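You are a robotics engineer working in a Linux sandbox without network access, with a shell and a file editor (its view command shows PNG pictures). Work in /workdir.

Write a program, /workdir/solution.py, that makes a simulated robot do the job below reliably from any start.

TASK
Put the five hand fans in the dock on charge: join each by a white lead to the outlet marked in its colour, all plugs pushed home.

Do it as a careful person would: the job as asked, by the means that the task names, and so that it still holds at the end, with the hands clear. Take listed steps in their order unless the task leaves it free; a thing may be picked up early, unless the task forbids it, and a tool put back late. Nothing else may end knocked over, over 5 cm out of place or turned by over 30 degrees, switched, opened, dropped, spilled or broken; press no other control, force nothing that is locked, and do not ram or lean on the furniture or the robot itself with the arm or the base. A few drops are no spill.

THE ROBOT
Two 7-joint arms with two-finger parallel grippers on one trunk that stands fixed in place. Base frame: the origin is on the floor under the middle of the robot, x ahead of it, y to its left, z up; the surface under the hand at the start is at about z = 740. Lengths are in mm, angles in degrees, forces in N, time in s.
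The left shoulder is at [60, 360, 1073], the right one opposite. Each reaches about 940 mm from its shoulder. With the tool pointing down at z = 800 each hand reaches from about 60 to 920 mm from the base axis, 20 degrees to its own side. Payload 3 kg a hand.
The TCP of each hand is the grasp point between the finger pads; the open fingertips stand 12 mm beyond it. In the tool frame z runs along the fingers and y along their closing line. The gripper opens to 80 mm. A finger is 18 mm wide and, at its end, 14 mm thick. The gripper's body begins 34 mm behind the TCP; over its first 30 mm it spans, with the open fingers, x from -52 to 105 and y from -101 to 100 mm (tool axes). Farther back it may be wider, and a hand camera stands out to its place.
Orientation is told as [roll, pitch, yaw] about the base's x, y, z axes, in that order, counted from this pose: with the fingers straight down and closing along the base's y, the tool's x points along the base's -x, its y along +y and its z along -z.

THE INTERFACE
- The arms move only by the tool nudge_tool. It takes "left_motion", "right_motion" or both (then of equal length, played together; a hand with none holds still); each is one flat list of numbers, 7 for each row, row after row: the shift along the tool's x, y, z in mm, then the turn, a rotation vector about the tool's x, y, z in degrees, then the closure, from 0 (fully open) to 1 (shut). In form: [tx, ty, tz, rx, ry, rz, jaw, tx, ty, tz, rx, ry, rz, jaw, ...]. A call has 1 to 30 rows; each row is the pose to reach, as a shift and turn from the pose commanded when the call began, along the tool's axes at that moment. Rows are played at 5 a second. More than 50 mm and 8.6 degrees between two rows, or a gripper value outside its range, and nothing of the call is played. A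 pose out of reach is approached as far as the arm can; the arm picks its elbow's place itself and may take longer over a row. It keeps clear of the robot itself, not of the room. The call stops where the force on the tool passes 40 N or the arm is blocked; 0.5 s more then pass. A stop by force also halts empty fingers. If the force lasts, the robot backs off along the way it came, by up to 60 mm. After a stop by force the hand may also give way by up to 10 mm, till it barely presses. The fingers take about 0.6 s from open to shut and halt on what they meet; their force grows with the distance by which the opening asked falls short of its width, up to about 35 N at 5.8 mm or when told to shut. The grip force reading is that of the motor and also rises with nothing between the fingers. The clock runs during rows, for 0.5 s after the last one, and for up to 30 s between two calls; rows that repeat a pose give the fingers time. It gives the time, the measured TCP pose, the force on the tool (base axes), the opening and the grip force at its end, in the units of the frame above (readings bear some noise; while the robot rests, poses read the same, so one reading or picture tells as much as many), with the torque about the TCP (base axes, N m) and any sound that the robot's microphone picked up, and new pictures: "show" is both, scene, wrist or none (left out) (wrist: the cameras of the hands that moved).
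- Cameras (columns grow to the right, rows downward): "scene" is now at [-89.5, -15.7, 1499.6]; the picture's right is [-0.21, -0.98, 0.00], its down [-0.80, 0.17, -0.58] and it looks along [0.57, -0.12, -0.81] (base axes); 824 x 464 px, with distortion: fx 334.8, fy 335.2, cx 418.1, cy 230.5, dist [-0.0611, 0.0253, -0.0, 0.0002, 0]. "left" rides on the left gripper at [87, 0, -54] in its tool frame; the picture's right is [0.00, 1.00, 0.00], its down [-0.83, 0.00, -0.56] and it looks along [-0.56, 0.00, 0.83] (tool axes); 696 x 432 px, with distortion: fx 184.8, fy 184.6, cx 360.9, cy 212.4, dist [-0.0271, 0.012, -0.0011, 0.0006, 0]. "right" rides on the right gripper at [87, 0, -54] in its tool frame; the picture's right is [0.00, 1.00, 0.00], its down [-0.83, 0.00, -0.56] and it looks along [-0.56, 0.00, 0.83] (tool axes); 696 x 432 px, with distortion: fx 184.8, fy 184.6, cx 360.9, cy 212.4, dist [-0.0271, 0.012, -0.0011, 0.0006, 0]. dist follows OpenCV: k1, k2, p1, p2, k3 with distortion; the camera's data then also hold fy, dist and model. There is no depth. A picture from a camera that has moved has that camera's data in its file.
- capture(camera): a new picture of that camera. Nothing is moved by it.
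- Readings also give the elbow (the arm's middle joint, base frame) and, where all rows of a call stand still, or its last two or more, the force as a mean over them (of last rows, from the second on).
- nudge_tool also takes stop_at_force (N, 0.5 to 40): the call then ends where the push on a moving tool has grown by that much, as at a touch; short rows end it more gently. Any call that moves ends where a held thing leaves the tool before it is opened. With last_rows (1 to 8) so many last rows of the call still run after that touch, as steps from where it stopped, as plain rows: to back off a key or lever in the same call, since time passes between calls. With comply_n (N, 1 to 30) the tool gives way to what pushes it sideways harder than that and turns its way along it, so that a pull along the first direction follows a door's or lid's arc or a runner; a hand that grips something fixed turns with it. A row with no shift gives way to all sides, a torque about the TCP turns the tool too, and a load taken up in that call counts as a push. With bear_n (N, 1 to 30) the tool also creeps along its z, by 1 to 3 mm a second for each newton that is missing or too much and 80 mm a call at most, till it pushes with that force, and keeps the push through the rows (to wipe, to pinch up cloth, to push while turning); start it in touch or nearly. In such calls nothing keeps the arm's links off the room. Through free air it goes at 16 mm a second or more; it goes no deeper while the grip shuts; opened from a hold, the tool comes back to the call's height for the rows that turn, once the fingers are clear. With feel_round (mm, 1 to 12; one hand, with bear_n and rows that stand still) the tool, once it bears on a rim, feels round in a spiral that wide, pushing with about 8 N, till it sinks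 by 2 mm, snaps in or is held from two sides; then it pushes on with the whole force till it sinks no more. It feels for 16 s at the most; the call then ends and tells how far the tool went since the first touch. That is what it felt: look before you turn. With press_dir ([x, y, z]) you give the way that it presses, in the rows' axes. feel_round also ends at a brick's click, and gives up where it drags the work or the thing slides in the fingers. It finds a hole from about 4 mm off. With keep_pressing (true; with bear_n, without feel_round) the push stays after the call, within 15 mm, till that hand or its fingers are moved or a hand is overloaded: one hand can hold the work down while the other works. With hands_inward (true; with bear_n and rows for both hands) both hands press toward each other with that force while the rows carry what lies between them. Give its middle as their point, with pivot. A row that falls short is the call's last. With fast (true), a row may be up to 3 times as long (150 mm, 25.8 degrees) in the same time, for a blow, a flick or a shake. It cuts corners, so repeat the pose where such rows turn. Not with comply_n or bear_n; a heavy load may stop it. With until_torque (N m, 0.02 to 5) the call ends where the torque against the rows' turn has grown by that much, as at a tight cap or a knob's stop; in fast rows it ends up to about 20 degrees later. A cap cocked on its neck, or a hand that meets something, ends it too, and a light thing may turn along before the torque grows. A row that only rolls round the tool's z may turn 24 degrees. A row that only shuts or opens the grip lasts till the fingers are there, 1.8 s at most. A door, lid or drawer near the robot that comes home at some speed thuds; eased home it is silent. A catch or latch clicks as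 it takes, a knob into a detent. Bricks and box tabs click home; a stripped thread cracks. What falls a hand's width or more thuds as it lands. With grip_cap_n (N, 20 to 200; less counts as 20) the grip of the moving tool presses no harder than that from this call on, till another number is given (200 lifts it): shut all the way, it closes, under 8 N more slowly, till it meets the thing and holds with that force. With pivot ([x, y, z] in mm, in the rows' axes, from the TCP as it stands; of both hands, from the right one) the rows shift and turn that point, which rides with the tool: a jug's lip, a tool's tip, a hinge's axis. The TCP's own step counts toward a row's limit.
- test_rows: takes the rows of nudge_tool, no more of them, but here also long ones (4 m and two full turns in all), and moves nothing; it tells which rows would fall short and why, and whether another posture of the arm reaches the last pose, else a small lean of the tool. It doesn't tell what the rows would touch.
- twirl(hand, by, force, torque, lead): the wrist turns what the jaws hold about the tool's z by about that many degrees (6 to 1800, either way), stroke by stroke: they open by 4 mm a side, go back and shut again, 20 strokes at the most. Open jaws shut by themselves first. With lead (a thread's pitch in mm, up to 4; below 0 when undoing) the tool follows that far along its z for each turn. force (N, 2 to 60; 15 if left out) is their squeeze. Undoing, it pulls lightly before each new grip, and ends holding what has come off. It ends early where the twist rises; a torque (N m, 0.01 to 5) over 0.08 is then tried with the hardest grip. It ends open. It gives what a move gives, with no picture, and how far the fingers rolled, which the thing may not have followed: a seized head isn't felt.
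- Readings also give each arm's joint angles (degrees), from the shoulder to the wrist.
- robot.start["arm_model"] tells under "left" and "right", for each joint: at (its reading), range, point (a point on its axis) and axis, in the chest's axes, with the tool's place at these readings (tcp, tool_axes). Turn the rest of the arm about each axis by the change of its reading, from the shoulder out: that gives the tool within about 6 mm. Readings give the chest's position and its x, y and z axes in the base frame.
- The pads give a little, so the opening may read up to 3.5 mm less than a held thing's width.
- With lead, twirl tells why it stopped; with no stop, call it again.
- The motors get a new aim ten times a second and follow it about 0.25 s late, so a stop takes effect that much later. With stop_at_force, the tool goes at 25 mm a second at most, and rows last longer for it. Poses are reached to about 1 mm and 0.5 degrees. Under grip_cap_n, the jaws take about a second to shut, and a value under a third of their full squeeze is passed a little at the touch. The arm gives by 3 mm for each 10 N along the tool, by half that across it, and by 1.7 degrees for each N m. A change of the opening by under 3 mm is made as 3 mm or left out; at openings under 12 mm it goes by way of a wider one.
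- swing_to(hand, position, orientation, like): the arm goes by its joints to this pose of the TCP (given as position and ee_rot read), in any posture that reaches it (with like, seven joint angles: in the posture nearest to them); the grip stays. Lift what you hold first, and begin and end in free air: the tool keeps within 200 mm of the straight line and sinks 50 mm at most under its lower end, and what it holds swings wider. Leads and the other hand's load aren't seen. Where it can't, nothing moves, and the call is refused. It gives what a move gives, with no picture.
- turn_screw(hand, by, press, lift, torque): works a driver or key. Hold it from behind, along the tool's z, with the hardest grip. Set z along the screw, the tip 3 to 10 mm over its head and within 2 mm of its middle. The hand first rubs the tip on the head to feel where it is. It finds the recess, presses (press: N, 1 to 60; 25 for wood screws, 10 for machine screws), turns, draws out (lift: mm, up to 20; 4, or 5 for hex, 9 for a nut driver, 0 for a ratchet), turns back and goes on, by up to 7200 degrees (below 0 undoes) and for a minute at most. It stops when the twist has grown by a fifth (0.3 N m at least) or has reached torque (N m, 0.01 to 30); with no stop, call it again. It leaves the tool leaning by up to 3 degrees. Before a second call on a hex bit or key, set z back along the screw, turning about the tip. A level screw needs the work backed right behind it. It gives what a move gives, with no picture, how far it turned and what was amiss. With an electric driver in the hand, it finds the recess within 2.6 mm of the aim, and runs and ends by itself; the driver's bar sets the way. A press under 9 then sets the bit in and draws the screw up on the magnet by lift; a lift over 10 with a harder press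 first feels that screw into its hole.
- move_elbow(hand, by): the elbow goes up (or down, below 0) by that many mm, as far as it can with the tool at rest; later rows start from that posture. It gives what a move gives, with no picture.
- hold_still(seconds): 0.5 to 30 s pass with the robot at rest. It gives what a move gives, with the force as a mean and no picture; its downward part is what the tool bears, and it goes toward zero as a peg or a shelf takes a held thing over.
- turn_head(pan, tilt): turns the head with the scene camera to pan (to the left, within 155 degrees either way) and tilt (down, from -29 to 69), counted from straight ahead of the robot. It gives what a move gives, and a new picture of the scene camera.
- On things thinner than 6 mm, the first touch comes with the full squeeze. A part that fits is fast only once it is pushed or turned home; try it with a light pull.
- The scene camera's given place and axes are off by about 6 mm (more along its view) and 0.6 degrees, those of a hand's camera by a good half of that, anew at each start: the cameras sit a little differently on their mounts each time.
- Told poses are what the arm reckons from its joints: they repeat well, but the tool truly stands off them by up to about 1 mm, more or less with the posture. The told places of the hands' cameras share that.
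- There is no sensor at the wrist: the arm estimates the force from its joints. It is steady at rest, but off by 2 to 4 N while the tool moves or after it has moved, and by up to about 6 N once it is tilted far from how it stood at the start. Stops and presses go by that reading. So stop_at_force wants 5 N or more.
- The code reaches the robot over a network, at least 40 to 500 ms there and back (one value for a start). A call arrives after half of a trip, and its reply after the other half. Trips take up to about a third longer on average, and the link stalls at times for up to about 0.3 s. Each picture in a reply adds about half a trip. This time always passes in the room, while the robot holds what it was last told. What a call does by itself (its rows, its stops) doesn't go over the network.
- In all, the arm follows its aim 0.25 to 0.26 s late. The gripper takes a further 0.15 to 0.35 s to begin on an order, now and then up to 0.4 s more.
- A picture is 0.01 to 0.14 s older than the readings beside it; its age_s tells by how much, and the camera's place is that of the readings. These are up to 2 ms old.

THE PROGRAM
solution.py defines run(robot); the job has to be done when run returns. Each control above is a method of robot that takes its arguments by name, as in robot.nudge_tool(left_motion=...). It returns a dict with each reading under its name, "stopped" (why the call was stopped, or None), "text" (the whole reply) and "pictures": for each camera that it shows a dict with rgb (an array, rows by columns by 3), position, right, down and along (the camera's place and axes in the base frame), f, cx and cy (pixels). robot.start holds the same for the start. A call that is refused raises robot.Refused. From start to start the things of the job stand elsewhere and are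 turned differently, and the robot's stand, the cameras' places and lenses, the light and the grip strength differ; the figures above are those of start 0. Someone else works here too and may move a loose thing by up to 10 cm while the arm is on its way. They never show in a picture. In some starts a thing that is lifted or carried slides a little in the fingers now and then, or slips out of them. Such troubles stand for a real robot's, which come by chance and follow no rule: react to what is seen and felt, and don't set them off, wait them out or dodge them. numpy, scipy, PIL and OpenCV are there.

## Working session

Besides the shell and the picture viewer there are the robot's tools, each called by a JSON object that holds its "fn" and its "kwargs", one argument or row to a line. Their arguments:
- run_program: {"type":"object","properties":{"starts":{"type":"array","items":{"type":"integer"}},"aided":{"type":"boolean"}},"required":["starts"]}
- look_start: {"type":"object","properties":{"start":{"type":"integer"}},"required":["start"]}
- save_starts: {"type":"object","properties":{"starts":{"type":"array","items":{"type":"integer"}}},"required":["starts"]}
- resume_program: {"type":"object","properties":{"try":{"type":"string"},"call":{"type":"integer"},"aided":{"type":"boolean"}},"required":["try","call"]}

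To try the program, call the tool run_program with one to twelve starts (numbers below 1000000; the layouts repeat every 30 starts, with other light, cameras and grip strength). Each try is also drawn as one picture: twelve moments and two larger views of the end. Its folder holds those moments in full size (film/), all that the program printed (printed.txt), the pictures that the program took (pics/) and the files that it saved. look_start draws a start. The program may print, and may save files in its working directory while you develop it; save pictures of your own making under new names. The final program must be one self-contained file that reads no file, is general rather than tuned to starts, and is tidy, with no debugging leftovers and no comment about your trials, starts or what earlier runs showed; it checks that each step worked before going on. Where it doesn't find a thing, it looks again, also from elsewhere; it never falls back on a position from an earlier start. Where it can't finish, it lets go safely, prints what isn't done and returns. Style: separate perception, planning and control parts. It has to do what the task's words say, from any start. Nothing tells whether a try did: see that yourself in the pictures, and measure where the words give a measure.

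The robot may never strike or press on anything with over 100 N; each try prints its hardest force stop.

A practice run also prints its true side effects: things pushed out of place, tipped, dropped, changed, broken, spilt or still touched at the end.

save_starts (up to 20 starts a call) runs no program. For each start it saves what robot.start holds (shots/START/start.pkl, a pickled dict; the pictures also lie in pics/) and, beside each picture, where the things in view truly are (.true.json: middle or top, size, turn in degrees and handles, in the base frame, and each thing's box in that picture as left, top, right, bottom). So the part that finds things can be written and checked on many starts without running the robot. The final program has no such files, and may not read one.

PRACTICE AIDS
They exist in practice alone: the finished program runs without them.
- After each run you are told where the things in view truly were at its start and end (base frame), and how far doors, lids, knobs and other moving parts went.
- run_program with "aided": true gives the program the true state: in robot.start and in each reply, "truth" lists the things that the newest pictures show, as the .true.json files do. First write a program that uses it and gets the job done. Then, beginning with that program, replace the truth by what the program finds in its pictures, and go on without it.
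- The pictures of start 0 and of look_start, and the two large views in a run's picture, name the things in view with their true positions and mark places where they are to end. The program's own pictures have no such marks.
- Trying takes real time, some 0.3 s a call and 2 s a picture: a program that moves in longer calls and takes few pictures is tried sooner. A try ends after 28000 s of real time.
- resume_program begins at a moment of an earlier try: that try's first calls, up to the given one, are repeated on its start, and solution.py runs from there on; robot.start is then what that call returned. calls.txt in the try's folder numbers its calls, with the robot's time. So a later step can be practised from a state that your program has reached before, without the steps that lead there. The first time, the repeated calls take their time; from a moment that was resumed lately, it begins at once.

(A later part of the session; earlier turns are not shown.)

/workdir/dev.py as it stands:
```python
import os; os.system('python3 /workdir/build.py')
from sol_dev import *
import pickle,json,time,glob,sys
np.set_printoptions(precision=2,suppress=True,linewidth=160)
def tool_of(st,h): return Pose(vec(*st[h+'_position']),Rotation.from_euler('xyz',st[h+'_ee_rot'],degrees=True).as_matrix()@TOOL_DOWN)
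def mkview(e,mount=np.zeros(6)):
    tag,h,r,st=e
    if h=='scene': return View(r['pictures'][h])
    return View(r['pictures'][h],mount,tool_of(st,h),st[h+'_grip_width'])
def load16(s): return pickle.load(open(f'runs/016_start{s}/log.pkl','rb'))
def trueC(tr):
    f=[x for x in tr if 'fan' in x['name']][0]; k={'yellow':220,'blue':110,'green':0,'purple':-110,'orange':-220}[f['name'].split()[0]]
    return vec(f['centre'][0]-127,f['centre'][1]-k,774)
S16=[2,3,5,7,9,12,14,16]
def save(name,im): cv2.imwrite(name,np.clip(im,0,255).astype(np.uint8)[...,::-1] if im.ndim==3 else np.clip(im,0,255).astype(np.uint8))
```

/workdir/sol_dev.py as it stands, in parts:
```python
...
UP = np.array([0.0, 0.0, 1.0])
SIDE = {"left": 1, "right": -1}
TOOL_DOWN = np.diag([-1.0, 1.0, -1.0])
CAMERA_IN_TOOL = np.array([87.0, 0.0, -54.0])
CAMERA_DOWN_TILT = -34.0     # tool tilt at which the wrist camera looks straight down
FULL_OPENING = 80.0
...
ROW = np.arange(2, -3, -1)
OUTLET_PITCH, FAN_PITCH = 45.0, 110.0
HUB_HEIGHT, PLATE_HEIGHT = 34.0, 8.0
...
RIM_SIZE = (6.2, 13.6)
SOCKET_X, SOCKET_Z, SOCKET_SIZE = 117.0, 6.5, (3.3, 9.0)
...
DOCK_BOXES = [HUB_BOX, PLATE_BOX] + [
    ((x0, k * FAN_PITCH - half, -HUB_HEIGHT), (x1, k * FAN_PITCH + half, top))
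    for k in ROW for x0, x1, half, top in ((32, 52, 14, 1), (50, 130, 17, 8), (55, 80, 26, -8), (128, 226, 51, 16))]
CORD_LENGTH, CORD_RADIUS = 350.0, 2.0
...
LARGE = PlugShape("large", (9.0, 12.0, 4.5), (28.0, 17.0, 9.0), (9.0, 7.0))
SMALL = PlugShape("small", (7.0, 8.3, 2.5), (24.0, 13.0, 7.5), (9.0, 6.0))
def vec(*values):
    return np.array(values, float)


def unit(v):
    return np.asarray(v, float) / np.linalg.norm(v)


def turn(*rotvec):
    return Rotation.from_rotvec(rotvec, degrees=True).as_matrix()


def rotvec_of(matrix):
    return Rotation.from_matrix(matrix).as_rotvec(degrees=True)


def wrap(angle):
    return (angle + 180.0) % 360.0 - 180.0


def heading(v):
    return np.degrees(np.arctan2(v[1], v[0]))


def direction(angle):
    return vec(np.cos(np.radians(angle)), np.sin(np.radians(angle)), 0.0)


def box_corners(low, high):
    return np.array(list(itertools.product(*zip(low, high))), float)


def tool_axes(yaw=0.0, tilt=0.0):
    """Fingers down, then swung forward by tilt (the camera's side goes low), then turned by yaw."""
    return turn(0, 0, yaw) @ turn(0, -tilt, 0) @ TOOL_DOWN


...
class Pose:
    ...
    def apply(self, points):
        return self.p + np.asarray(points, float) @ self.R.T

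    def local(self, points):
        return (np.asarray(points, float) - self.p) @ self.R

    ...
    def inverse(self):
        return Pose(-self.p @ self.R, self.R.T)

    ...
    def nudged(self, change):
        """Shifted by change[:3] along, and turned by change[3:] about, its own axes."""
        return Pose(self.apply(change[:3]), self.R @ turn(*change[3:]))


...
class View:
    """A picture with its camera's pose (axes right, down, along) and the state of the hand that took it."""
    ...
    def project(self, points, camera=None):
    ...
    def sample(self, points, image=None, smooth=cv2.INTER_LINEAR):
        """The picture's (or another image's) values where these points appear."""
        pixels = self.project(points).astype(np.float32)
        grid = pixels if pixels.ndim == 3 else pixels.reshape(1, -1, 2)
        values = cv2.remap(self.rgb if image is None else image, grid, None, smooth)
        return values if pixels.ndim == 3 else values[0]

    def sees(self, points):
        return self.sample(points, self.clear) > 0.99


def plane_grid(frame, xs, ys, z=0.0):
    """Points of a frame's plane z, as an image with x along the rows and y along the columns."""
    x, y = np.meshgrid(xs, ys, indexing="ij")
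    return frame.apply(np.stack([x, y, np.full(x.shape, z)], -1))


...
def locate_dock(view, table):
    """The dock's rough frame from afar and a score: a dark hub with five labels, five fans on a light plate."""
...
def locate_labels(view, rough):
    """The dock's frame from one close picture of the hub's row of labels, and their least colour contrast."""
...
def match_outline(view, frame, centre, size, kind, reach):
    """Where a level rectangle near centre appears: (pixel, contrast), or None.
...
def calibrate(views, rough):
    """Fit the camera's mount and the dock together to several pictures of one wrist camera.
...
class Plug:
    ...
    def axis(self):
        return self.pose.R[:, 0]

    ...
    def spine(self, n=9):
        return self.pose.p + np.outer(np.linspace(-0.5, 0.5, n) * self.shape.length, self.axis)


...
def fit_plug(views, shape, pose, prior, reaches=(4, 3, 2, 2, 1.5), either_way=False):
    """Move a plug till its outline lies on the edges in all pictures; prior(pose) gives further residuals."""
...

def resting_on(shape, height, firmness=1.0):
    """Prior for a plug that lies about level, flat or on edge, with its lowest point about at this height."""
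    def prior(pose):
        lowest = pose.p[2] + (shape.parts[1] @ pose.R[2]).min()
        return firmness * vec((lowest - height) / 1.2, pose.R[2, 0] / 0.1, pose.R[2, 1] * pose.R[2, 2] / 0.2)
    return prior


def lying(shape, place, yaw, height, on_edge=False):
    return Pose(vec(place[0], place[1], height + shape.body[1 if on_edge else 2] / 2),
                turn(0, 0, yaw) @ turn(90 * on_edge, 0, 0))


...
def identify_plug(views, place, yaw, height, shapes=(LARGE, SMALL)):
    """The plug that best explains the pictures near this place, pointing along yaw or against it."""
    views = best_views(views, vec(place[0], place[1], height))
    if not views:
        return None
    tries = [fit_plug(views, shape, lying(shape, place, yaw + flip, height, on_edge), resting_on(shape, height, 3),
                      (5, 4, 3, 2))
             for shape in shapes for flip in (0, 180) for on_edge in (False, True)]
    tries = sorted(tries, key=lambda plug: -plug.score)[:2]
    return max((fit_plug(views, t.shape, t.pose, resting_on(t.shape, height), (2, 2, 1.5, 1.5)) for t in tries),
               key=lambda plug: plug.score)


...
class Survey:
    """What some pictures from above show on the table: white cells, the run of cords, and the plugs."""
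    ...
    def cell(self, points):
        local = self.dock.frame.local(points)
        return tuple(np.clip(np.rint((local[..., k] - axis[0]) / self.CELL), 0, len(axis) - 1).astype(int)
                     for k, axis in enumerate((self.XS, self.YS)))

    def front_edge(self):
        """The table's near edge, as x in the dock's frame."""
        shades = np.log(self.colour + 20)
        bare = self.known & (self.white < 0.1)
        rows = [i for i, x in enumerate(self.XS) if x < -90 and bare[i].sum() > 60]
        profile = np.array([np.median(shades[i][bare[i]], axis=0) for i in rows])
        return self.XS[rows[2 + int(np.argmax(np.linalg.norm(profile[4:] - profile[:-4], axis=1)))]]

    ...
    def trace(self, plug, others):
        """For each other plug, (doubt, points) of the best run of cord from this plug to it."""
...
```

```bash
cd /workdir
python3 - <<'E'
s=open('/workdir/src/d_plug.py').read()
s=s.replace('''    tries = sorted(tries, key=lambda plug: -plug.score)[:2]
    return max((fit_plug(views, t.shape, t.pose, resting_on(t.shape, height), (2, 2, 1.5, 1.5)) for t in tries),
               key=lambda plug: plug.score)
''','''    tries = sorted((rate_filling(views, t) for t in tries), key=lambda plug: -plug.score)[:2]
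    tries = [fit_plug(views, t.shape, t.pose, resting_on(t.shape, height), (2, 2, 1.5, 1.5)) for t in tries]
    return max((rate_filling(views, t) for t in tries), key=lambda plug: plug.score)


def plug_in_fingers(view, expected):
    """The held plug as the hand's own camera shows it, near the pose that is expected."""
    def prior(pose):
        offset = expected.pose.local(pose.p)
        return np.concatenate([offset / (20, 1.5, 0.4), rotvec_of(expected.pose.R.T @ pose.R) / (0.5, 1.5, 4)])
    tries = [fit_plug([view], expected.shape, expected.pose.nudged(vec(shift, 0, 0, 0, 0, 0)), prior,
                      (3, 2, 1.5, 1.5), either_way=True) for shift in (0, -3, 3, -6, 6, -9, 9)]
    return max(tries, key=lambda plug: plug.score - 0.005 * np.linalg.norm(plug.pose.p - expected.pose.p))
''').replace('''def resting_on(''','''def rate_filling(views, plug):
    """Lower a plug's score by the share of its body that doesn't look light."""
    (length, width, thickness), start = plug.shape.body, plug.shape.sleeve[0] - plug.shape.length / 2
    inside = plug.pose.apply([(start + x, y * (width / 2 - 1.5), z * (thickness / 2 - 1.8))
                              for x in np.linspace(2, length - 2, 6) for y in (-1, 0, 1) for z in (-1, 1)])
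    around = plug.pose.p + 24 * np.array([direction(a) for a in range(0, 360, 15)])
    light = []
    for view in views:
        levels = view.sample(inside, view.whiteness)[view.sees(inside)]
        if len(levels):
            ground = np.percentile(view.sample(around, view.whiteness), 25)
            light.append(levels > 0.5 * (ground + np.percentile(levels, 75)))
    plug.score *= np.concatenate(light).mean() ** 2 if light else 0.0
    return plug


def resting_on(''')
open('/workdir/src/d_plug.py','w').write(s)
E
cat >> src/e_table.py <<'E'


@dataclass(eq=False)
class Lead:
    """A lead's plugs, as far as they lie on the table, and the run of its cord where it could be followed."""
    small: Plug = None
    large: Plug = None
    cord: np.ndarray = None
    doubt: float = 0.0

    def plug(self, shape):
        return self.small if shape is SMALL else self.large

    @property
    def plugs(self):
        return [plug for plug in (self.small, self.large) if plug]


def apart(a, b):
    return np.linalg.norm(a.pose.p - b.pose.p) + 0.2 * abs(wrap(heading(a.axis) - heading(b.axis)))


def pair_plugs(survey, earlier):
    """Group the plugs into leads: by the run of the cords, by lying side by side, and by the earlier grouping."""
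    smalls, larges = ([p for p in survey.plugs if p.shape is shape] for shape in (SMALL, LARGE))
    runs = [survey.trace(small, larges) for small in smalls]
    lone = 60.0
    cost = np.full((len(smalls) + len(larges),) * 2, lone)
    cost[len(smalls):, len(larges):] = 0
    for (i, small), (j, large) in itertools.product(enumerate(smalls), enumerate(larges)):
        hints = [0.3 * (min(apart(small, old.small), 100) + min(apart(large, old.large), 100))
                 for old in earlier if old.small and old.large]
        beside = small.pose.local(large.pose.p)
        hints.append(5 + 2 * np.hypot(beside[0], abs(beside[1]) - 38) + 60 * np.linalg.norm(small.axis - large.axis))
        cost[i, j] = 0.7 * min(runs[i][j][0], 130) + min(60, *hints) + 40 * (1.4 - small.score - large.score)
    leads = []
    for i, j in zip(*linear_sum_assignment(cost)):
        lead = Lead(smalls[i] if i < len(smalls) else None, larges[j] if j < len(larges) else None, doubt=cost[i, j])
        if lead.small and lead.large and runs[i][j][0] < 100:
            lead.cord = runs[i][j][1]
        if lead.plugs:
            leads.append(lead)
    return leads
E
cat > src/f_plan.py <<'E'


# ============================================================================
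# Planning
# ============================================================================

# A plug is taken with the hand leaning back over its cord, and put in with the hand leaning forward.
GRASP_TILT = -48.0
GRASP_BACK = {LARGE: 6.0, SMALL: 7.0}      # how far behind the plug's middle the TCP goes
FINGER_GAP = 5.0                           # beside the plug, on either side
TRAVEL_HEIGHT = 140.0                      # of the TCP over the table
TETHER_REACH = 290.0                       # how far from one plugged end the other may be laid down


@dataclass
class Station:
    """A pose of the TCP. The yaw isn't wrapped, so it tells which way round the wrist goes."""
    p: np.ndarray
    yaw: float = 0.0
    tilt: float = 0.0

    @property
    def pose(self):
        return Pose(self.p, tool_axes(self.yaw, self.tilt))

    def shifted(self, shift):
        return Station(self.p + shift, self.yaw, self.tilt)

    def at_height(self, z):
        return Station(vec(self.p[0], self.p[1], z), self.yaw, self.tilt)

    def toward(self, other, share):
        return Station(*(a + (b - a) * share for a, b in zip((self.p, self.yaw, self.tilt),
                                                             (other.p, other.yaw, other.tilt))))


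def camera_station(place, yaw=0.0, tilt=CAMERA_DOWN_TILT):
    return Station(place - tool_axes(yaw, tilt) @ CAMERA_IN_TOOL, yaw, tilt)


def wrist_yaw(hand, yaw):
    """The equal yaw that lies in this wrist's range."""
    return SIDE[hand] * ((SIDE[hand] * yaw + 215) % 360 - 215)


def fingertip_depth(tilt):
    """How far the fingers' lowest edge lies below the TCP."""
    return 12 * np.cos(np.radians(tilt)) + 9 * abs(np.sin(np.radians(tilt)))


def hand_points(width):
    """Points on the underside of the hand, with the fingers' way from open to shut on a thing this wide."""
    gap = width / 2 + FINGER_GAP
    fingers = [(x, side * y, z) for side in (1, -1) for z, half, inner, outer in
               ((12, 9, -0.5, 14.5), (8, 9, -0.5, 15), (2, 9, 0, 15), (-4, 9, 0, 16), (-10, 10, 2, 22),
                (-16, 11, 4, 27), (-25, 12, 5, 31))
               for x in np.linspace(-half, half, 5) for y in np.linspace(gap + inner, gap + outer, 6)]
    body = [(x, y, z) for y in np.linspace(-106, 106, 28)
            for x, z in ((0, -32), (-23, -32), (23, -32), (-32, -42), (32, -42), (-34, -62), (34, -62))]
    block = [(x, y, z) for y in np.linspace(-27, 27, 9) for x, z in ((-42, -43), (-52, -43), (-52, -52), (-53, -65),
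                                                                     (-54, -80), (-47, -110), (-47, -135))]
    camera = [(x, y, z) for y in (-18, 0, 18) for x, z in ((55, -52), (74, -50), (91, -44), (110, -66))]
    return np.array(fingers + body + block + camera, float)


class Relief:
    """Heights over the table of all that is in the hand's way when it goes for one plug."""

    def __init__(self, survey, plug, seated, cord=None):
        self.survey, self.table = survey, survey.dock.table
        self.heights = np.where(survey.white > 0.6, 2 * CORD_RADIUS, -np.inf).astype(np.float32)
        if cord is not None:
            self._stroke(cord, 11, -np.inf)
        self._stroke([plug.tail - 6 * plug.axis, plug.pose.p + 17 * plug.axis], plug.shape.body[1] + 9, -np.inf)
        for other in survey.plugs:
            if np.linalg.norm(other.pose.p - plug.pose.p) > 8:
                top = 2 * other.pose.p[2] - other.lowest - self.table
                self._stroke(other.spine(7)[1:-1], other.shape.body[1] - 2, top + 2)
        x, y = np.meshgrid(survey.XS, survey.YS, indexing="ij")
        boxes = DOCK_BOXES + [(p - (12, 14, 0), p + (12, 14, 50)) for p in map(survey.dock.frame.local, seated)]
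        for low, high in boxes:
            inside = (x > low[0] - 3) & (x < high[0] + 3) & (y > low[1] - 3) & (y < high[1] + 3)
            self.heights[inside] = np.maximum(self.heights[inside], high[2] + HUB_HEIGHT + 3)

    def _stroke(self, points, width, height):
        mask = np.zeros(self.heights.shape, np.uint8)
        line = np.column_stack(self.survey.cell(np.array(points))[::-1]).astype(np.int32)
        cv2.polylines(mask, [line], False, 1, int(round(width / Survey.CELL)))
        self.heights[mask > 0] = height

    def blockage(self, points):
        """Per set of points: (how many touch cords alone, how deep the deepest lies in something taller)."""
        heights = self.heights[self.survey.cell(points)]
        depth = heights - (points[..., 2] - self.table)
        tall = heights > 2 * CORD_RADIUS
        return ((depth > 0) & ~tall).sum(-1), np.where(tall, np.maximum(depth, 0), 0).max(-1)


def leaning_grasp(hand, plug, table):
    """The grasp from which a plug that lies flat can be put in."""
    place = plug.pose.p - GRASP_BACK[plug.shape] * direction(heading(plug.axis))
    return Station(vec(place[0], place[1], table + fingertip_depth(GRASP_TILT)),
                   wrist_yaw(hand, heading(plug.axis) + 180), GRASP_TILT)


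def lies_flat(plug, table):
    return plug.roll < 18 and abs(plug.pitch) < 6 and plug.pose.p[2] - table < plug.shape.body[2] / 2 + 2.2


def can_lean_on(hand, plug, relief):
    """Whether the leaning grasp has room, and a wrist angle from which the holes can be reached."""
    station = leaning_grasp(hand, plug, relief.table)
    cords, depth = relief.blockage(station.pose.apply(hand_points(plug.shape.body[1])))
    return lies_flat(plug, relief.table) and cords < 3 and depth == 0 and -130 < SIDE[hand] * station.yaw < 125


def seen_width(plug):
    return plug.shape.body[1 if plug.roll < 50 else 2]


def upright_grasps(hand, plug, relief):
    """Grasps from straight above, by which a plug can be carried to a better place: (cost, station), best first."""
    points, options = hand_points(seen_width(plug)), []
    for along, rise, flip, lean in itertools.product((0, -5, 5, -10, 10), (1.0, 4.3), (180, 0), (0, -15, 15)):
        place = plug.pose.p + along * plug.axis
        height = max(relief.table, place[2] - plug.shape.body[2] / 2 - 2) + rise + fingertip_depth(lean)
        station = Station(vec(place[0], place[1], height), wrist_yaw(hand, heading(plug.axis) + flip), lean)
        cords, depth = relief.blockage(station.pose.apply(points))
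        options.append((min(cords, 12) + 6 * min(depth, 12) + 2 * depth + 0.15 * abs(along) + 1.2 * (rise - 1)
                        + 0.2 * abs(lean) + 0.03 * abs(SIDE[hand] * station.yaw + 20), station))
    return sorted(options, key=lambda option: option[0])


def resting_places(hand, plug, relief, edge, anchor, tether=None):
    """Poses, best first, in which a plug could be laid on bare table with room for the leaning grasp.

    anchor is where its cord comes from; tether is the hole that holds its other end, if one does."""
    dock, shape = relief.survey.dock, plug.shape
    spots = plane_grid(dock.frame, np.arange(edge + 38, 60, 12.0), np.arange(-420, 421, 15.0), -HUB_HEIGHT)
    spots = spots.reshape(-1, 3)
    spots = spots[relief.survey.known[relief.survey.cell(spots)] & (SIDE[hand] * spots[:, 1] > -190)]
    if tether is not None:
        spots = spots[np.linalg.norm(spots - tether, axis=1) < TETHER_REACH]
    bed = plane_grid(Pose(vec(0, 0, 0.5), np.eye(3)), np.arange(-36, 35, 3.5), np.arange(-35, 36, 3.5)).reshape(-1, 3)
    hull, options = hand_points(shape.body[1] + 12), []
    for yaw in SIDE[hand] * np.arange(-90, 91, 15):
        model = Plug(shape, lying(shape, (0, 0), yaw + 180, 0))
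        points = np.vstack([bed @ model.pose.R.T, leaning_grasp(hand, model, 0).pose.apply(hull),
                            Station(vec(0, 0, 13), yaw).pose.apply(hull)])
        points = points[points[:, 2] < 95]
        cords, depth = relief.blockage(spots[:, None] + points)
        trailing = anchor - (spots - 25 * model.axis)
        kink = abs(wrap(np.degrees(np.arctan2(trailing[:, 1], trailing[:, 0])) - yaw))
        shoulder = np.linalg.norm((spots - 130 * model.axis - (60, 360 * SIDE[hand], 0))[:, :2], axis=1)
        cost = (4 * np.minimum(cords, 10) + 0.5 * cords + 60 * (depth > 0) + 5 * depth
                + 0.12 * np.linalg.norm(spots - plug.pose.p, axis=1) + 0.1 * abs(wrap(yaw + 180 - heading(plug.axis)))
                + 0.25 * np.maximum(kink - 45, 0) + 0.04 * abs(yaw)
                + 0.5 * np.maximum(shoulder - 630, 0) + 0.5 * np.maximum(300 - shoulder, 0))
        options += [(cost[i], lying(shape, spots[i], yaw + 180, relief.table)) for i in np.argsort(cost)[:3]]
    return [pose for _, pose in sorted(options, key=lambda option: option[0])]


def insertion_station(hole, held, dock, height, tilt=None):
    """The station at which the held plug (given in tool axes) stands upright with its tip this high over a hole."""
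    if tilt is None:
        tilt = 90 - np.degrees(np.arctan2(held.axis[2], held.axis[0]))
    tip = held.pose.p + held.axis * held.shape.length / 2
    return Station(hole + height * UP - tool_axes(dock.yaw, tilt) @ tip, dock.yaw, tilt)


def next_fan(fans, dock):
    """Middle fans first, and none whose large plug would stand where the camera must go for a later one."""
    def blocks(fan):
        outlet = ROW[dock.outlet_of_fan[fan]] * OUTLET_PITCH
        return any(abs(outlet - ROW[other] * FAN_PITCH) < 30 for other in fans if other != fan)
    return min(fans, key=lambda fan: (blocks(fan), abs(ROW[fan]), fan))


def lead_for(fan, fans, leads, dock):
    """The lead that falls to this fan when all are shared out by nearness."""
    cost = np.array([[(1.5 if other == fan else 1.0) * (np.mean([np.linalg.norm(plug.pose.p - dock.sockets[other])
                      for plug in lead.plugs]) + 0.5 * lead.doubt + 80 * (len(lead.plugs) < 2)) ** 2
                      for lead in leads] for other in fans])
    cost[fans.index(fan)] -= 1e7
    return leads[dict(zip(*linear_sum_assignment(cost)))[fans.index(fan)]]
E
cat > src/g_ctl.py <<'E'


# ============================================================================
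# Control
# ============================================================================

class Setback(Exception):
    """A step didn't work out; the job looks again and goes on from what it finds."""


class Arm:
    """One arm with its gripper and camera."""

    def __init__(self, robot, hand):
        self.robot, self.hand, self.side = robot, hand, SIDE[hand]
        self.reply = robot.start
        self.mount = np.zeros(6)
        self.dock = None
        self.sounds = []
        self.opening = min(self.width, FULL_OPENING)
        self.station = Station(np.zeros(3))
        self._adopt_pose()

    @property
    def pose(self):
        angles = Rotation.from_euler("xyz", self.reply[self.hand + "_ee_rot"], degrees=True)
        return Pose(vec(*self.reply[self.hand + "_position"]), angles.as_matrix() @ TOOL_DOWN)

    @property
    def width(self):
        return self.reply[self.hand + "_grip_width"]

    @property
    def force(self):
        return vec(*self.reply[self.hand + "_contact_force"])

    def _adopt_pose(self):
        """Count from the measured pose, as the robot does after a stop."""
        self.aim = self.pose
        yaw = self.station.yaw + wrap(heading(self.aim.R[:, 1]) - 90 - self.station.yaw)
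        self.station = Station(self.aim.p, yaw, np.degrees(np.arctan2(-self.aim.R[2, 0], -self.aim.R[2, 2])))

    def _note(self, reply):
        self.reply = reply
        for line in reply["text"].splitlines():
            if line.startswith("heard"):
                self.sounds += re.findall(r"snap|pop|thud", line)
        debug_reply(self, reply)  #DBG

    def _path(self, stations, step, angle):
        path, here = [], self.station
        for goal in stations:
            swing = np.hypot(goal.yaw - here.yaw, goal.tilt - here.tilt)
            count = max(1, int(np.ceil(max(np.linalg.norm(goal.p - here.p) / step, swing / angle))))
            path += [here.toward(goal, (k + 1) / count) for k in range(count)]
            here = goal
        return path

    def _rows(self, path):
        closure = 1 - self.opening / FULL_OPENING
        rows = [(*self.aim.local(s.p), *rotvec_of(self.aim.R.T @ s.pose.R), closure) for s in path]
        return {self.hand + "_motion": [float(value) for row in rows for value in row]}

    def can_follow(self, *stations):
        for step, angle in ((100, 25), (200, 45), (400, 90)):
            path = self._path(stations, step, angle)
            if len(path) <= 30:
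                return "fall short" not in self.robot.test_rows(**self._rows(path))["text"]
        return False

    def move(self, *stations, step=40.0, rest=1, **options):
        """Go through these stations. Returns why the move ended early, or None."""
        path = self._path(stations, step, 7.5)
        path += path[-1:] * rest
        for start in range(0, len(path), 20):
            part = path[start:start + 20]
            self._note(self.robot.nudge_tool(**self._rows(part), **options))
            self.station, self.aim = part[-1], part[-1].pose
            short = "out of reach" in self.reply["text"] or np.linalg.norm(self.pose.p - self.aim.p) > 12
            if self.reply["stopped"] or short or "bear_n" in options:
                self._adopt_pose()
                return self.reply["stopped"] or ("out of reach" if short else None)
        return None

    def go(self, *stations, **options):
        """A move that has to get through."""
        why = self.move(*stations, **options)
        if why:
            raise Setback(f"the {self.hand} arm was stopped: {why}")

    def close_in(self, target, heights, **options):
        """Come down over a target by stages, each making up for what the arm missed sideways in the last."""
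        offset = np.zeros(3)
        for height in heights:
            self.go(target.shifted(height * UP + offset), step=14, **options)
            offset = offset + np.clip(0.9 * (target.p - self.pose.p) * (1, 1, 0), -2, 2)
        return target.shifted(offset)

    def grip(self, opening):
        self.opening = opening
        self.move(self.station, rest=2)
        return self.width

    def look(self):
        reply = self.robot.capture(camera=self.hand)
        view = View(reply["pictures"][self.hand], self.mount, self.pose, self.width)
        debug_view(self, reply, view)  #DBG
        return view

    def reset_posture(self):
        """Swing to the posture in the middle of the joints' ranges, where the hand stands."""
        place = self.station.p
        like = [-self.side * heading(place - (60, 360 * self.side, 0)), -20, 0, 145, 0, 58, 0]
        try:
            self._note(self.robot.swing_to(hand=self.hand, position=[float(v) for v in place],
                                           orientation=[0.0, 0.0, 0.0], like=[float(v) for v in like]))
        except self.robot.Refused:
            return
        self.station = Station(place)
        self._adopt_pose()
E
cat > src/h_job.py <<'E'


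# ============================================================================
# The job
# ============================================================================

TABLE_GUESS = 740.0
PARKING = vec(450, 430, 1040)
# (yaw, tilt, the camera's place in the dock's frame) for the left hand; mirrored for the right.
CALIBRATION_VIEWS = [(0, -34, (0, 0, 190)), (0, 10, (-10, 60, 170)), (0, 45, (-110, 0, 125)),
                     (-55, 0, (-50, 85, 160)), (-110, -15, (10, 70, 175))]


class Job:
    def __init__(self, robot):
        self.robot = robot
        self.arms = {hand: Arm(robot, hand) for hand in SIDE}
        self.working = None             # the arm that is over the table
        self.edge = None                # the table's near edge, in the dock's frame
        self.leads = []                 # the loose leads as last seen
        self.seated = set()             # (shape, fan) of each plug that is home

    # ---- arms

    def park(self, arm):
        spot = Station(PARKING * (1, arm.side, 1))
        arm.move(arm.station.at_height(max(arm.station.p[2], 900)), spot)
        arm.reset_posture()

    def take_over(self, hand):
        arm = self.arms[hand]
        if self.working not in (None, arm):
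            self.park(self.working)
        self.working = arm
        return arm

    def route(self, arm, goal):
        """Stations that lead up, over everything, and to the place above goal."""
        height = (arm.dock.table if arm.dock else TABLE_GUESS) + TRAVEL_HEIGHT
        rise = [arm.station.at_height(height)] if arm.station.p[2] < height - 15 else []
        return rise + [goal.at_height(max(goal.p[2], height))]

    def look_from(self, arm, station):
        arm.move(*self.route(arm, station), station)
        return arm.look()

    # ---- the dock

    def find_dock(self):
        best = (None, 0.0)
        for pan, tilt in ((0, 54), (-18, 50), (18, 50), (0, 40)):
            view = View(self.robot.turn_head(pan=pan, tilt=tilt)["pictures"]["scene"])
            best = max(best, locate_dock(view, TABLE_GUESS), key=lambda found: found[1])
            if best[1] > 2.7:
                break
        return best[0]

    def measure_dock(self, arm, rough):
        for attempt in range(3):
            frame, views = rough.nudged(vec(-15 * attempt, 20 * attempt * arm.side, 0, 0, 0, 0)), []
            for yaw, tilt, place in CALIBRATION_VIEWS:
                place = frame.apply(vec(*place) * (1, arm.side, 1))
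                views.append(self.look_from(arm, camera_station(place, heading(frame.R[:, 0]) + yaw * arm.side, tilt)))
                if len(views) == 1:
                    rough, _ = locate_labels(views[0], rough)
                    frame = frame if attempt else rough
            result = calibrate(views, rough)
            if result:
                arm.mount, arm.dock = result
                debug("dock", arm.hand, arm.mount, arm.dock.frame.p, arm.dock.yaw, arm.dock.outlet_of_fan)  #DBG
                return
        raise Setback("the dock could not be measured")

    def hole(self, arm, shape, fan):
        return arm.dock.sockets[fan] if shape is SMALL else arm.dock.outlets[arm.dock.outlet_of_fan[fan]]

    # ---- the table

    def survey_views(self, arm, ys, x=-45.0):
        arm.opening = 0.0
        places = [arm.dock.frame.apply((x, y * arm.side, 200)) for y in ys]
        if np.linalg.norm(places[-1] - arm.station.p) < np.linalg.norm(places[0] - arm.station.p):
            places.reverse()
        return [self.look_from(arm, camera_station(place, arm.dock.yaw)) for place in places]

    def survey(self, arm, attempt=0):
        shift = 45 * (attempt % 3)
        survey = Survey(self.survey_views(arm, np.array([-150, 0, 150, 310]) + shift, -45 - shift), arm.dock)
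        debug_survey(arm, survey)  #DBG
        return survey

    def relief(self, arm, survey, plug, cord=None):
        return Relief(survey, plug, [self.hole(arm, *key) for key in self.seated], cord)

    def look_closely(self, arm, plug, station):
        """The plug as seen from just above a grasp; it has to be about where it was."""
        view = arm.look()
        prior = lambda pose: np.append((pose.p[2] - plug.pose.p[2]) / 0.2, (pose.R[2] - plug.pose.R[2]) / 0.01)
        seen = max((rate_filling([view], fit_plug([view], plug.shape, plug.pose.nudged(vec(shift, 0, 0, 0, 0, 0)), prior))
                    for shift in (0, -3, 3)), key=lambda p: p.score)
        debug_plug("close", view, seen)  #DBG
        if seen.score < 0.55 * plug.score or apart(seen, plug) > 7:
            raise Setback(f"the {plug.shape.name} plug is no longer where it was")
        return seen

    def descend_on(self, arm, plug, grasp, touch):
        """Look from above a grasp, follow the plug's true place, go down and shut. Returns it in tool axes."""
        arm.opening = seen_width(plug) + 2 * FINGER_GAP
        arm.go(*self.route(arm, grasp), grasp.shifted(42 * UP), step=32)
        seen = self.look_closely(arm, plug, grasp)
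        swing = wrap(heading(seen.axis) - heading(plug.axis))
        place = seen.pose.p + turn(0, 0, swing) @ (grasp.p - plug.pose.p)
        grasp = Station(vec(place[0], place[1], grasp.p[2]), grasp.yaw + swing, grasp.tilt)
        grasp = arm.close_in(grasp, (16,))
        arm.move(grasp.shifted(-3.0 * touch * UP), step=3, stop_at_force=6)
        above = arm.pose.p[2] - grasp.p[2]
        debug("down", above, arm.force)  #DBG
        if above > (2.5 if touch else 5):
            raise Setback("the fingers met something above the table")
        if touch:
            seen.pose.p[2] = arm.pose.p[2] - fingertip_depth(grasp.tilt) + plug.shape.body[2] / 2
            seen.pose = Pose(seen.pose.p, turn(0, 0, heading(seen.axis)))
        width = arm.grip(0.0)
        debug("grip", width)  #DBG
        if width < 4 or (touch and abs(width - plug.shape.body[1] + 0.9) > 1.6):
            raise Setback(f"the fingers didn't shut cleanly on the {plug.shape.name} plug")
        held = arm.pose.inverse() @ seen.pose
        if touch:
            across = vec(0, np.sign(held.R[1, 1]), 0)
            along = unit(held.R[:, 0] * (1, 0, 1))
            held = Pose(held.p * (1, 0, 1), np.column_stack([along, across, np.cross(along, across)]))
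        return Plug(plug.shape, held)

    def let_go(self, arm):
        """Open a little and draw the fingers back along themselves."""
        arm.grip(min(arm.width + 9, FULL_OPENING))
        arm.move(arm.station.shifted(-32 * arm.aim.R[:, 2] + 6 * UP), step=12, rest=0)

    def relay(self, arm, plug, relief, anchor, tether):
        """Carry a plug to a bare spot where the leaning grasp has room. Returns where it was laid."""
        places = resting_places(arm.hand, plug, relief, self.edge, anchor, tether)
        for (cost, grasp), place in itertools.product(upright_grasps(arm.hand, plug, relief)[:12:2], places[:8:2]):
            swing = wrap(heading(place.R[:, 0]) - heading(plug.axis))
            spot = place.p + turn(0, 0, swing) @ (grasp.p - plug.pose.p)
            release = Station(spot, grasp.yaw + swing, grasp.tilt).at_height(grasp.p[2] + relief.table - plug.lowest)
            later = leaning_grasp(arm.hand, Plug(plug.shape, place), relief.table)
            if arm.can_follow(*self.route(arm, grasp), grasp, release, later.shifted(80 * UP), later):
                break
        else:
            raise Setback(f"the {plug.shape.name} plug is out of reach")
        debug("relay", cost, grasp, release)  #DBG
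        self.descend_on(arm, plug, grasp, touch=False)
        way = np.linspace(0, 1, 12)
        hull = np.vstack([hand_points(plug.shape.body[1]), box_corners((-28, -9, 0), (28, 9, 14))])
        _, depth = relief.blockage(np.vstack([grasp.toward(release, share).pose.apply(hull) for share in way]))
        lift = (depth + 22) * UP
        arm.go(arm.station.shifted(lift), release.shifted(lift), release.shifted(10 * UP), step=22, rest=0)
        arm.move(release.shifted(-0.5 * UP), step=3, stop_at_force=6)
        self.let_go(arm)
        return Plug(plug.shape, place, plug.score)

    def topple(self, arm, plug, relief):
        """Tip over a plug that stands on its edge, toward the side with more room. Returns about where it falls."""
        across = direction(heading(plug.axis) + 90)
        height = relief.table + 0.55 * plug.shape.body[1] + fingertip_depth(0)
        options = []
        for sign, flip in itertools.product((1, -1), (0, 180)):
            start = Station(plug.pose.p - 22 * sign * across, wrist_yaw(arm.hand, heading(plug.axis) + flip))
            stroke = [start.at_height(height), start.at_height(height).shifted(16 * sign * across)]
            cords, depth = relief.blockage(np.vstack([s.pose.apply(hand_points(-2 * FINGER_GAP)) for s in stroke]))
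            bed = plane_grid(lying(plug.shape, plug.pose.p + 14 * sign * across, heading(plug.axis), relief.table - 4),
                             np.arange(-20, 21, 4), np.arange(-8, 9, 4)).reshape(-1, 3)
            options.append((10 * depth + sum(relief.blockage(bed)) + 0.02 * abs(arm.side * start.yaw + 20), stroke))
        cost, stroke = min(options, key=lambda option: option[0])
        debug("topple", cost)  #DBG
        if cost > 12 or not arm.can_follow(*self.route(arm, stroke[0]), *stroke):
            return None
        arm.opening = 0.0
        arm.go(*self.route(arm, stroke[0]), stroke[0].shifted(20 * UP), step=32)
        arm.go(*stroke, step=4, stop_at_force=8)
        return Plug(plug.shape, plug.pose.shifted(0.6 * (stroke[1].p - stroke[0].p)), plug.score)

    def find_again(self, arm, plug):
        """Look from two sides for a plug that was just moved. Returns (survey, plug)."""
        offset = arm.dock.frame.local(plug.pose.p)
        survey = Survey(self.survey_views(arm, offset[1] * arm.side + vec(-85, 85), offset[0] + 5), arm.dock)
        debug_survey(arm, survey)  #DBG
        same = [p for p in survey.plugs if p.shape is plug.shape and np.linalg.norm(p.pose.p - plug.pose.p) < 35]
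        if not same:
            raise Setback(f"the {plug.shape.name} plug isn't where it was laid")
        return survey, min(same, key=lambda p: apart(p, plug))

    def pick(self, arm, survey, lead, shape, hole, tether):
        """Get one plug of a lead into the leaning grasp, after moving it if need be. Returns it in tool axes."""
        plug, cord = lead.plug(shape), lead.cord
        for _ in range(5):
            relief = self.relief(arm, survey, plug, cord)
            grasp = leaning_grasp(arm.hand, plug, relief.table)
            over = Station(hole + (-10, 0, 25), arm.dock.yaw, 90 + GRASP_TILT)
            if can_lean_on(arm.hand, plug, self.relief(arm, survey, plug)) and arm.can_follow(
                    *self.route(arm, grasp), grasp, grasp.shifted(100 * UP), over.shifted(70 * UP), over):
                return self.descend_on(arm, plug, grasp, touch=True)
            moved = self.topple(arm, plug, relief) if plug.roll > 50 else None
            if not moved:
                anchor = tether if cord is None else cord[len(cord) // 2]
                moved = self.relay(arm, plug, relief, plug.tail - 150 * plug.axis if anchor is None else anchor, tether)
            setattr(lead, shape.name, moved)
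            survey, plug = self.find_again(arm, moved)
            setattr(lead, shape.name, plug)
            cord = None
        raise Setback(f"the {shape.name} plug won't lie so that it can be taken")

    # ---- plugging in

    def check_hold(self, arm, view, held):
        seen = plug_in_fingers(view, Plug(held.shape, arm.pose @ held.pose))
        debug_plug("held", view, seen)  #DBG
        if arm.width < 4:
            raise Setback(f"the {held.shape.name} plug slipped out of the fingers")
        pose = arm.pose.inverse() @ seen.pose
        debug("held change", held.pose.local(pose.p), rotvec_of(held.pose.R.T @ pose.R))  #DBG
        return Plug(held.shape, pose) if seen.score > 0.3 else held

    def check_hole(self, arm, view, shape, hole):
        size, kind = (SOCKET_SIZE, "slot") if shape is SMALL else (RIM_SIZE, "rim")
        frame = Pose(hole, arm.dock.frame.R)
        match = match_outline(view, frame, np.zeros(3), size, kind, 3.0)
        if match:
            shift = least_squares(lambda d: view.project(frame.apply((*d, 0))) - match[0], np.zeros(2)).x
            debug("hole", shift, match[1])  #DBG
            return frame.apply((0.5 * shift[0], shift[1], 0))
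        debug("hole not seen")  #DBG
        return hole

    def plug_in(self, arm, held, hole):
        shape, dock = held.shape, arm.dock
        over = insertion_station(hole, held, dock, 80)
        arm.go(arm.station.shifted(25 * UP), step=10, rest=0)
        arm.go(arm.station.shifted(75 * UP), over, step=28, rest=2)
        view = arm.look()
        held, hole = self.check_hold(arm, view, held), self.check_hole(arm, view, shape, hole)
        tilt = 90 + GRASP_TILT - (2.5 if shape is SMALL else 0)
        mouth = insertion_station(hole, held, dock, 0, tilt)
        forward = dock.frame.R[:, 0]
        for miss in (0, 1.4, -1.4, 2.8, -2.8):
            target = arm.close_in(mouth.shifted(miss * forward), (22, 9, 3) if miss == 0 else (6, 3))
            arm.sounds.clear()
            debug("aim", arm.pose.p - mouth.p)  #DBG
            arm.move(target.shifted(-(shape.tip[0] + 4) * UP), step=1.5, stop_at_force=9)
            depth = mouth.p[2] - arm.pose.p[2]
            debug("probe", miss, arm.pose.p - mouth.p, arm.force)  #DBG
            if depth > 1.8:
                break
        else:
            raise Setback(f"the {shape.name} plug didn't find its hole")
        for lean in (0, 2, -2):
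            here = Station(arm.station.p + lean * forward, mouth.yaw, mouth.tilt)
            arm.move(here.at_height(mouth.p[2] - shape.tip[0] - 8), step=1.5, stop_at_force=max(22 - arm.force[2], 8))
            debug("push", lean, arm.pose.p - mouth.p, arm.force, arm.sounds)  #DBG
            if "snap" in arm.sounds:
                break
        else:
            raise Setback(f"the {shape.name} plug didn't snap home")
        self.let_go(arm)

    # ---- one fan

    def connect(self, fan, fans):
        dock = self.arms["left"].dock
        lead = lead_for(fan, fans, self.leads, dock)
        middle = ROW[fan] * FAN_PITCH or -lead.plugs[0].axis[1]
        arm = self.take_over("left" if middle > 0 else "right")
        survey = self.survey(arm)
        leads = pair_plugs(survey, self.leads)
        lead = min((l for l in leads if l.small), key=lambda l: apart(l.small, lead.small))
        socket, outlet = self.hole(arm, SMALL, fan), self.hole(arm, LARGE, fan)
        self.plug_in(arm, self.pick(arm, survey, lead, SMALL, socket, None), socket)
        self.seated.add((SMALL, fan))
        survey = self.survey(arm)
        leads = pair_plugs(survey, self.leads)
        lead = min((l for l in leads if l.large), key=lambda l: apart(l.large, lead.large) + 100 * bool(l.small))
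        self.leads = [l for l in self.leads if not l.large or apart(l.large, lead.large) > 0 and l.small and
                      min(apart(l.small, p) for p in survey.plugs) < 40 or arm.side * (l.large.pose.p[1] - dock.frame.p[1]) < -150 and l is not lead]
        self.plug_in(arm, self.pick(arm, survey, lead, LARGE, outlet, socket), outlet)
        self.seated.add((LARGE, fan))

    def run(self):
        for arm in self.arms.values():
            self.park(arm)
        rough, views = self.find_dock(), []
        for hand in SIDE:
            arm = self.take_over(hand)
            self.measure_dock(arm, rough)
            views += self.survey_views(arm, (20, 170, 320))
        survey = Survey(views, arm.dock)
        debug_survey(arm, survey)  #DBG
        self.edge = survey.front_edge()
        self.leads = pair_plugs(survey, [])
        fans = list(range(len(ROW)))
        while fans:
            fan = next_fan(fans, arm.dock)
            debug("FAN", fan)  #DBG
            self.connect(fan, fans)
            fans.remove(fan)
        self.park(self.working)


def run(robot):
    try:  #DBG
        Job(robot).run()  #DBG
    finally:  #DBG
        debug_end(robot)  #DBG
    return  #DBG
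    Job(robot).run()
E
cat > dbg.py <<'E'

import pickle as _pk, sys as _sys, time as _tm
np.set_printoptions(precision=1,suppress=True,linewidth=200)
_D={'views':[],'surveys':[],'plugs':[],'t':0,'n':0}
_F=open('log.txt','w') if __name__!='sol_dev' else _sys.stdout
def debug(*a):
    print(f"[{_D['t']:.0f}]",*[round(float(x),2) if isinstance(x,(float,np.floating)) else x for x in a],file=_F,flush=True)
def debug_reply(arm,r):
    _D['t']=r['t']
    ex=[l for l in r['text'].split('\n') if not l.startswith(('left_','right_','chest','head','t:','stops so','pictures'))]
    if ex: debug('   !',' | '.join(ex)[:150])
def debug_view(arm,r,v):
    p=dict(r['pictures'][arm.hand]); p['rgb']=cv2.imencode('.png',p['rgb'])[1]
    v.no=len(_D['views']); v.truth=r.get('truth'); _D['views'].append(dict(pic=p,hand=arm.hand,tool=(v.tool.p,v.tool.R),opening=v.opening,mount=arm.mount,truth=r.get('truth'),t=_D['t']))
def _cmp(views,p):
    T=[x for v in views for x in (v.truth or []) if 'plug' in x['name']]
    s=f"{p.shape.name[0]}{p.pose.p.round()} h{heading(p.axis):.0f} r{p.roll:.0f} p{p.pitch:.0f} s{p.score:.2f}"
    if T:
        x=min(T,key=lambda x:np.linalg.norm(x['centre']-p.pose.p)); e=x['centre']-p.pose.p
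        s+=f" e{p.pose.local(x['centre'])} tilt{x['tilt']}" if x['name'][0]==p.shape.name[0] and np.linalg.norm(e)<9 else ' FALSE'
    return s
def debug_survey(arm,S):
    d=S.dock; _D['surveys'].append(dict(views=[v.no for v in S.views],dock=(d.frame.p,d.frame.R,d.outlets,d.sockets,d.outlet_of_fan),t=_D['t']))
    odd=[s for p in S.plugs for s in [_cmp(S.views,p)] if 'FALSE' in s or p.score<.6 or not lies_flat(p,d.table)]
    debug('survey',len(_D['surveys'])-1,[v.no for v in S.views],len(S.plugs),'plugs;',' / '.join(odd))
def debug_plug(tag,v,p):
    _D['plugs'].append((tag,v.no,p.shape.name,p.pose.p.copy(),p.pose.R.copy(),p.score)); debug(tag,v.no,_cmp([v],p))
def debug_end(robot):
    _pk.dump(_D,open('dbg.pkl','wb'))
E
cat > build.py <<'E'
import glob,sys,re
final='final' in sys.argv
src=''.join(open(f).read() for f in sorted(glob.glob('/workdir/src/*.py')))
if final: src=''.join(l for l in src.splitlines(True) if '#DBG' not in l)
else: src+=open('/workdir/dbg.py').read()
open('/workdir/solution.py' if 'out' in sys.argv or final else '/workdir/sol_dev.py','w').write(src)
E
python3 t_sur.py && python3 build.py out
```

```text
2 5 7 -168.0 2.1 2.3 [(17, 999, 355, 38), (19, 999, 352, 37), (21, 999, 362, 37), (71, 999, 363, 37), (32, 999, 364, 37)]
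3 5 5 -168.0 2.4 2.6 [(27, 999, 359, 38), (31, 127, 359, 38), (28, 123, 358, 38), (38, 999, 366, 38), (21, 999, 360, 38)]
5 5 5 -260.0 1.7 1.9 [(999, 999, 0, 37), (19, 999, 358, 38), (35, 165, 360, 38), (999, 999, 0, 38), (30, 160, 358, 38)]
7 5 5 -168.0 2.4 2.5 [(29, 999, 359, 38), (17, 999, 355, 38), (39, 999, 365, 38), (33, 999, 362, 37), (34, 999, 369, 38)]
9 3 8 -170.0 2.5 2.6 [(56, 64, 356, 38), (17, 148, 350, 38), (27, 999, 364, 38)]
12 5 4 -168.0 2.5 2.7 [(71, 33, 256, 107), (75, 124, 243, 133), (36, 208, 367, 37), (31, 578, 371, 37)]
14 5 5 -168.0 2.4 2.6 [(42, 999, 365, 37), (19, 106, 356, 38), (22, 92, 360, 38), (25, 999, 362, 38), (25, 999, 364, 38)]
16 5 5 -168.0 2.2 2.4 [(23, 999, 353, 38), (19, 165, 358, 38), (17, 999, 352, 38), (33, 124, 360, 38), (23, 999, 360, 38)]
```

{"fn": "run_program", "kwargs": {
  "starts": [1],
  "aided": true
}}

```text
start 1: the program crashed; ended at 254 s after 155 calls; force stops 0; side effects: none; picture: runs/018_start1/film.png
truly, at the start (base frame, mm): white lead middle [512.0, 276.0, 742.0]; large plug middle [489.0, 167.0, 744.0], turned 178.0 degrees; small plug middle [527.0, 166.0, 744.0], turned 178.0 degrees; white lead middle [392.0, 355.0, 742.0]; large plug middle [431.0, 252.0, 744.0], turned -149.0 degrees; small plug middle [464.0, 271.0, 744.0], turned -149.0 degrees; white lead middle [457.0, 0.0, 742.0]; large plug middle [414.0, 100.0, 744.0], turned 19.0 degrees; small plug middle [450.0, 113.0, 744.0], turned 19.0 degrees; white lead middle [508.0, -308.0, 742.0]; large plug middle [488.0, -199.0, 744.0], turned 0.0 degrees; small plug middle [526.0, -198.0, 744.0], turned 0.0 degrees; white lead middle [434.0, -386.0, 742.0]; large plug middle [406.0, -278.0, 744.0], turned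 5.0 degrees; small plug middle [444.0, -275.0, 744.0], turned 5.0 degrees; yellow hand fan middle [647.0, 210.0, 769.0], turned -90.0 degrees
truly, at the end (base frame, mm): white lead middle [512.0, 276.0, 742.0]; large plug middle [489.0, 167.0, 744.0], turned 178.0 degrees; small plug middle [527.0, 166.0, 744.0], turned 178.0 degrees; white lead middle [392.0, 355.0, 742.0]; large plug middle [431.0, 252.0, 744.0], turned -149.0 degrees; small plug middle [464.0, 271.0, 744.0], turned -149.0 degrees; white lead middle [583.0, -72.0, 810.0]; large plug middle [520.0, -10.0, 788.0], turned 89.0 degrees; small plug middle [638.0, -10.0, 794.0], turned 89.0 degrees; white lead middle [508.0, -308.0, 742.0]; large plug middle [488.0, -199.0, 744.0], turned 0.0 degrees; small plug middle [526.0, -198.0, 744.0], turned 0.0 degrees; white lead middle [434.0, -386.0, 742.0]; large plug middle [406.0, -278.0, 744.0], turned 5.0 degrees; small plug middle [444.0, -275.0, 744.0], turned 5.0 degrees; yellow hand fan middle [647.0, 210.0, 769.0], turned -90.0 degrees
Traceback (most recent call last):
  File "solution.py", line 1351, in run
    Job(robot).run()  #DBG
    ~~~~~~~~~~~~~~^^
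  File "solution.py", line 1344, in run
    self.connect(fan, fans)
    ~~~~~~~~~~~~^^^^^^^^^^^
  File "solution.py", line 1318, in connect
    self.plug_in(arm, self.pick(arm, survey, lead, SMALL, socket, None), socket)
                      ~~~~~~~~~^^^^^^^^^^^^^^^^^^^^^^^^^^^^^^^^^^^^^^^^
  File "solution.py", line 1247, in pick
    moved = self.relay(arm, plug, relief, plug.tail - 150 * plug.axis if anchor is None else anchor, tether)
  File "solution.py", line 1193, in relay
    self.descend_on(arm, plug, grasp, touch=False)
    ~~~~~~~~~~~~~~~^^^^^^^^^^^^^^^^^^^^^^^^^^^^^^^
  File "solution.py", line 1167, in descend_on
    raise Setback(f"the fingers didn't shut cleanly on the {plug.shape.name} plug")
<run_path>.Setback: the fingers didn't shut cleanly on the small plug
```

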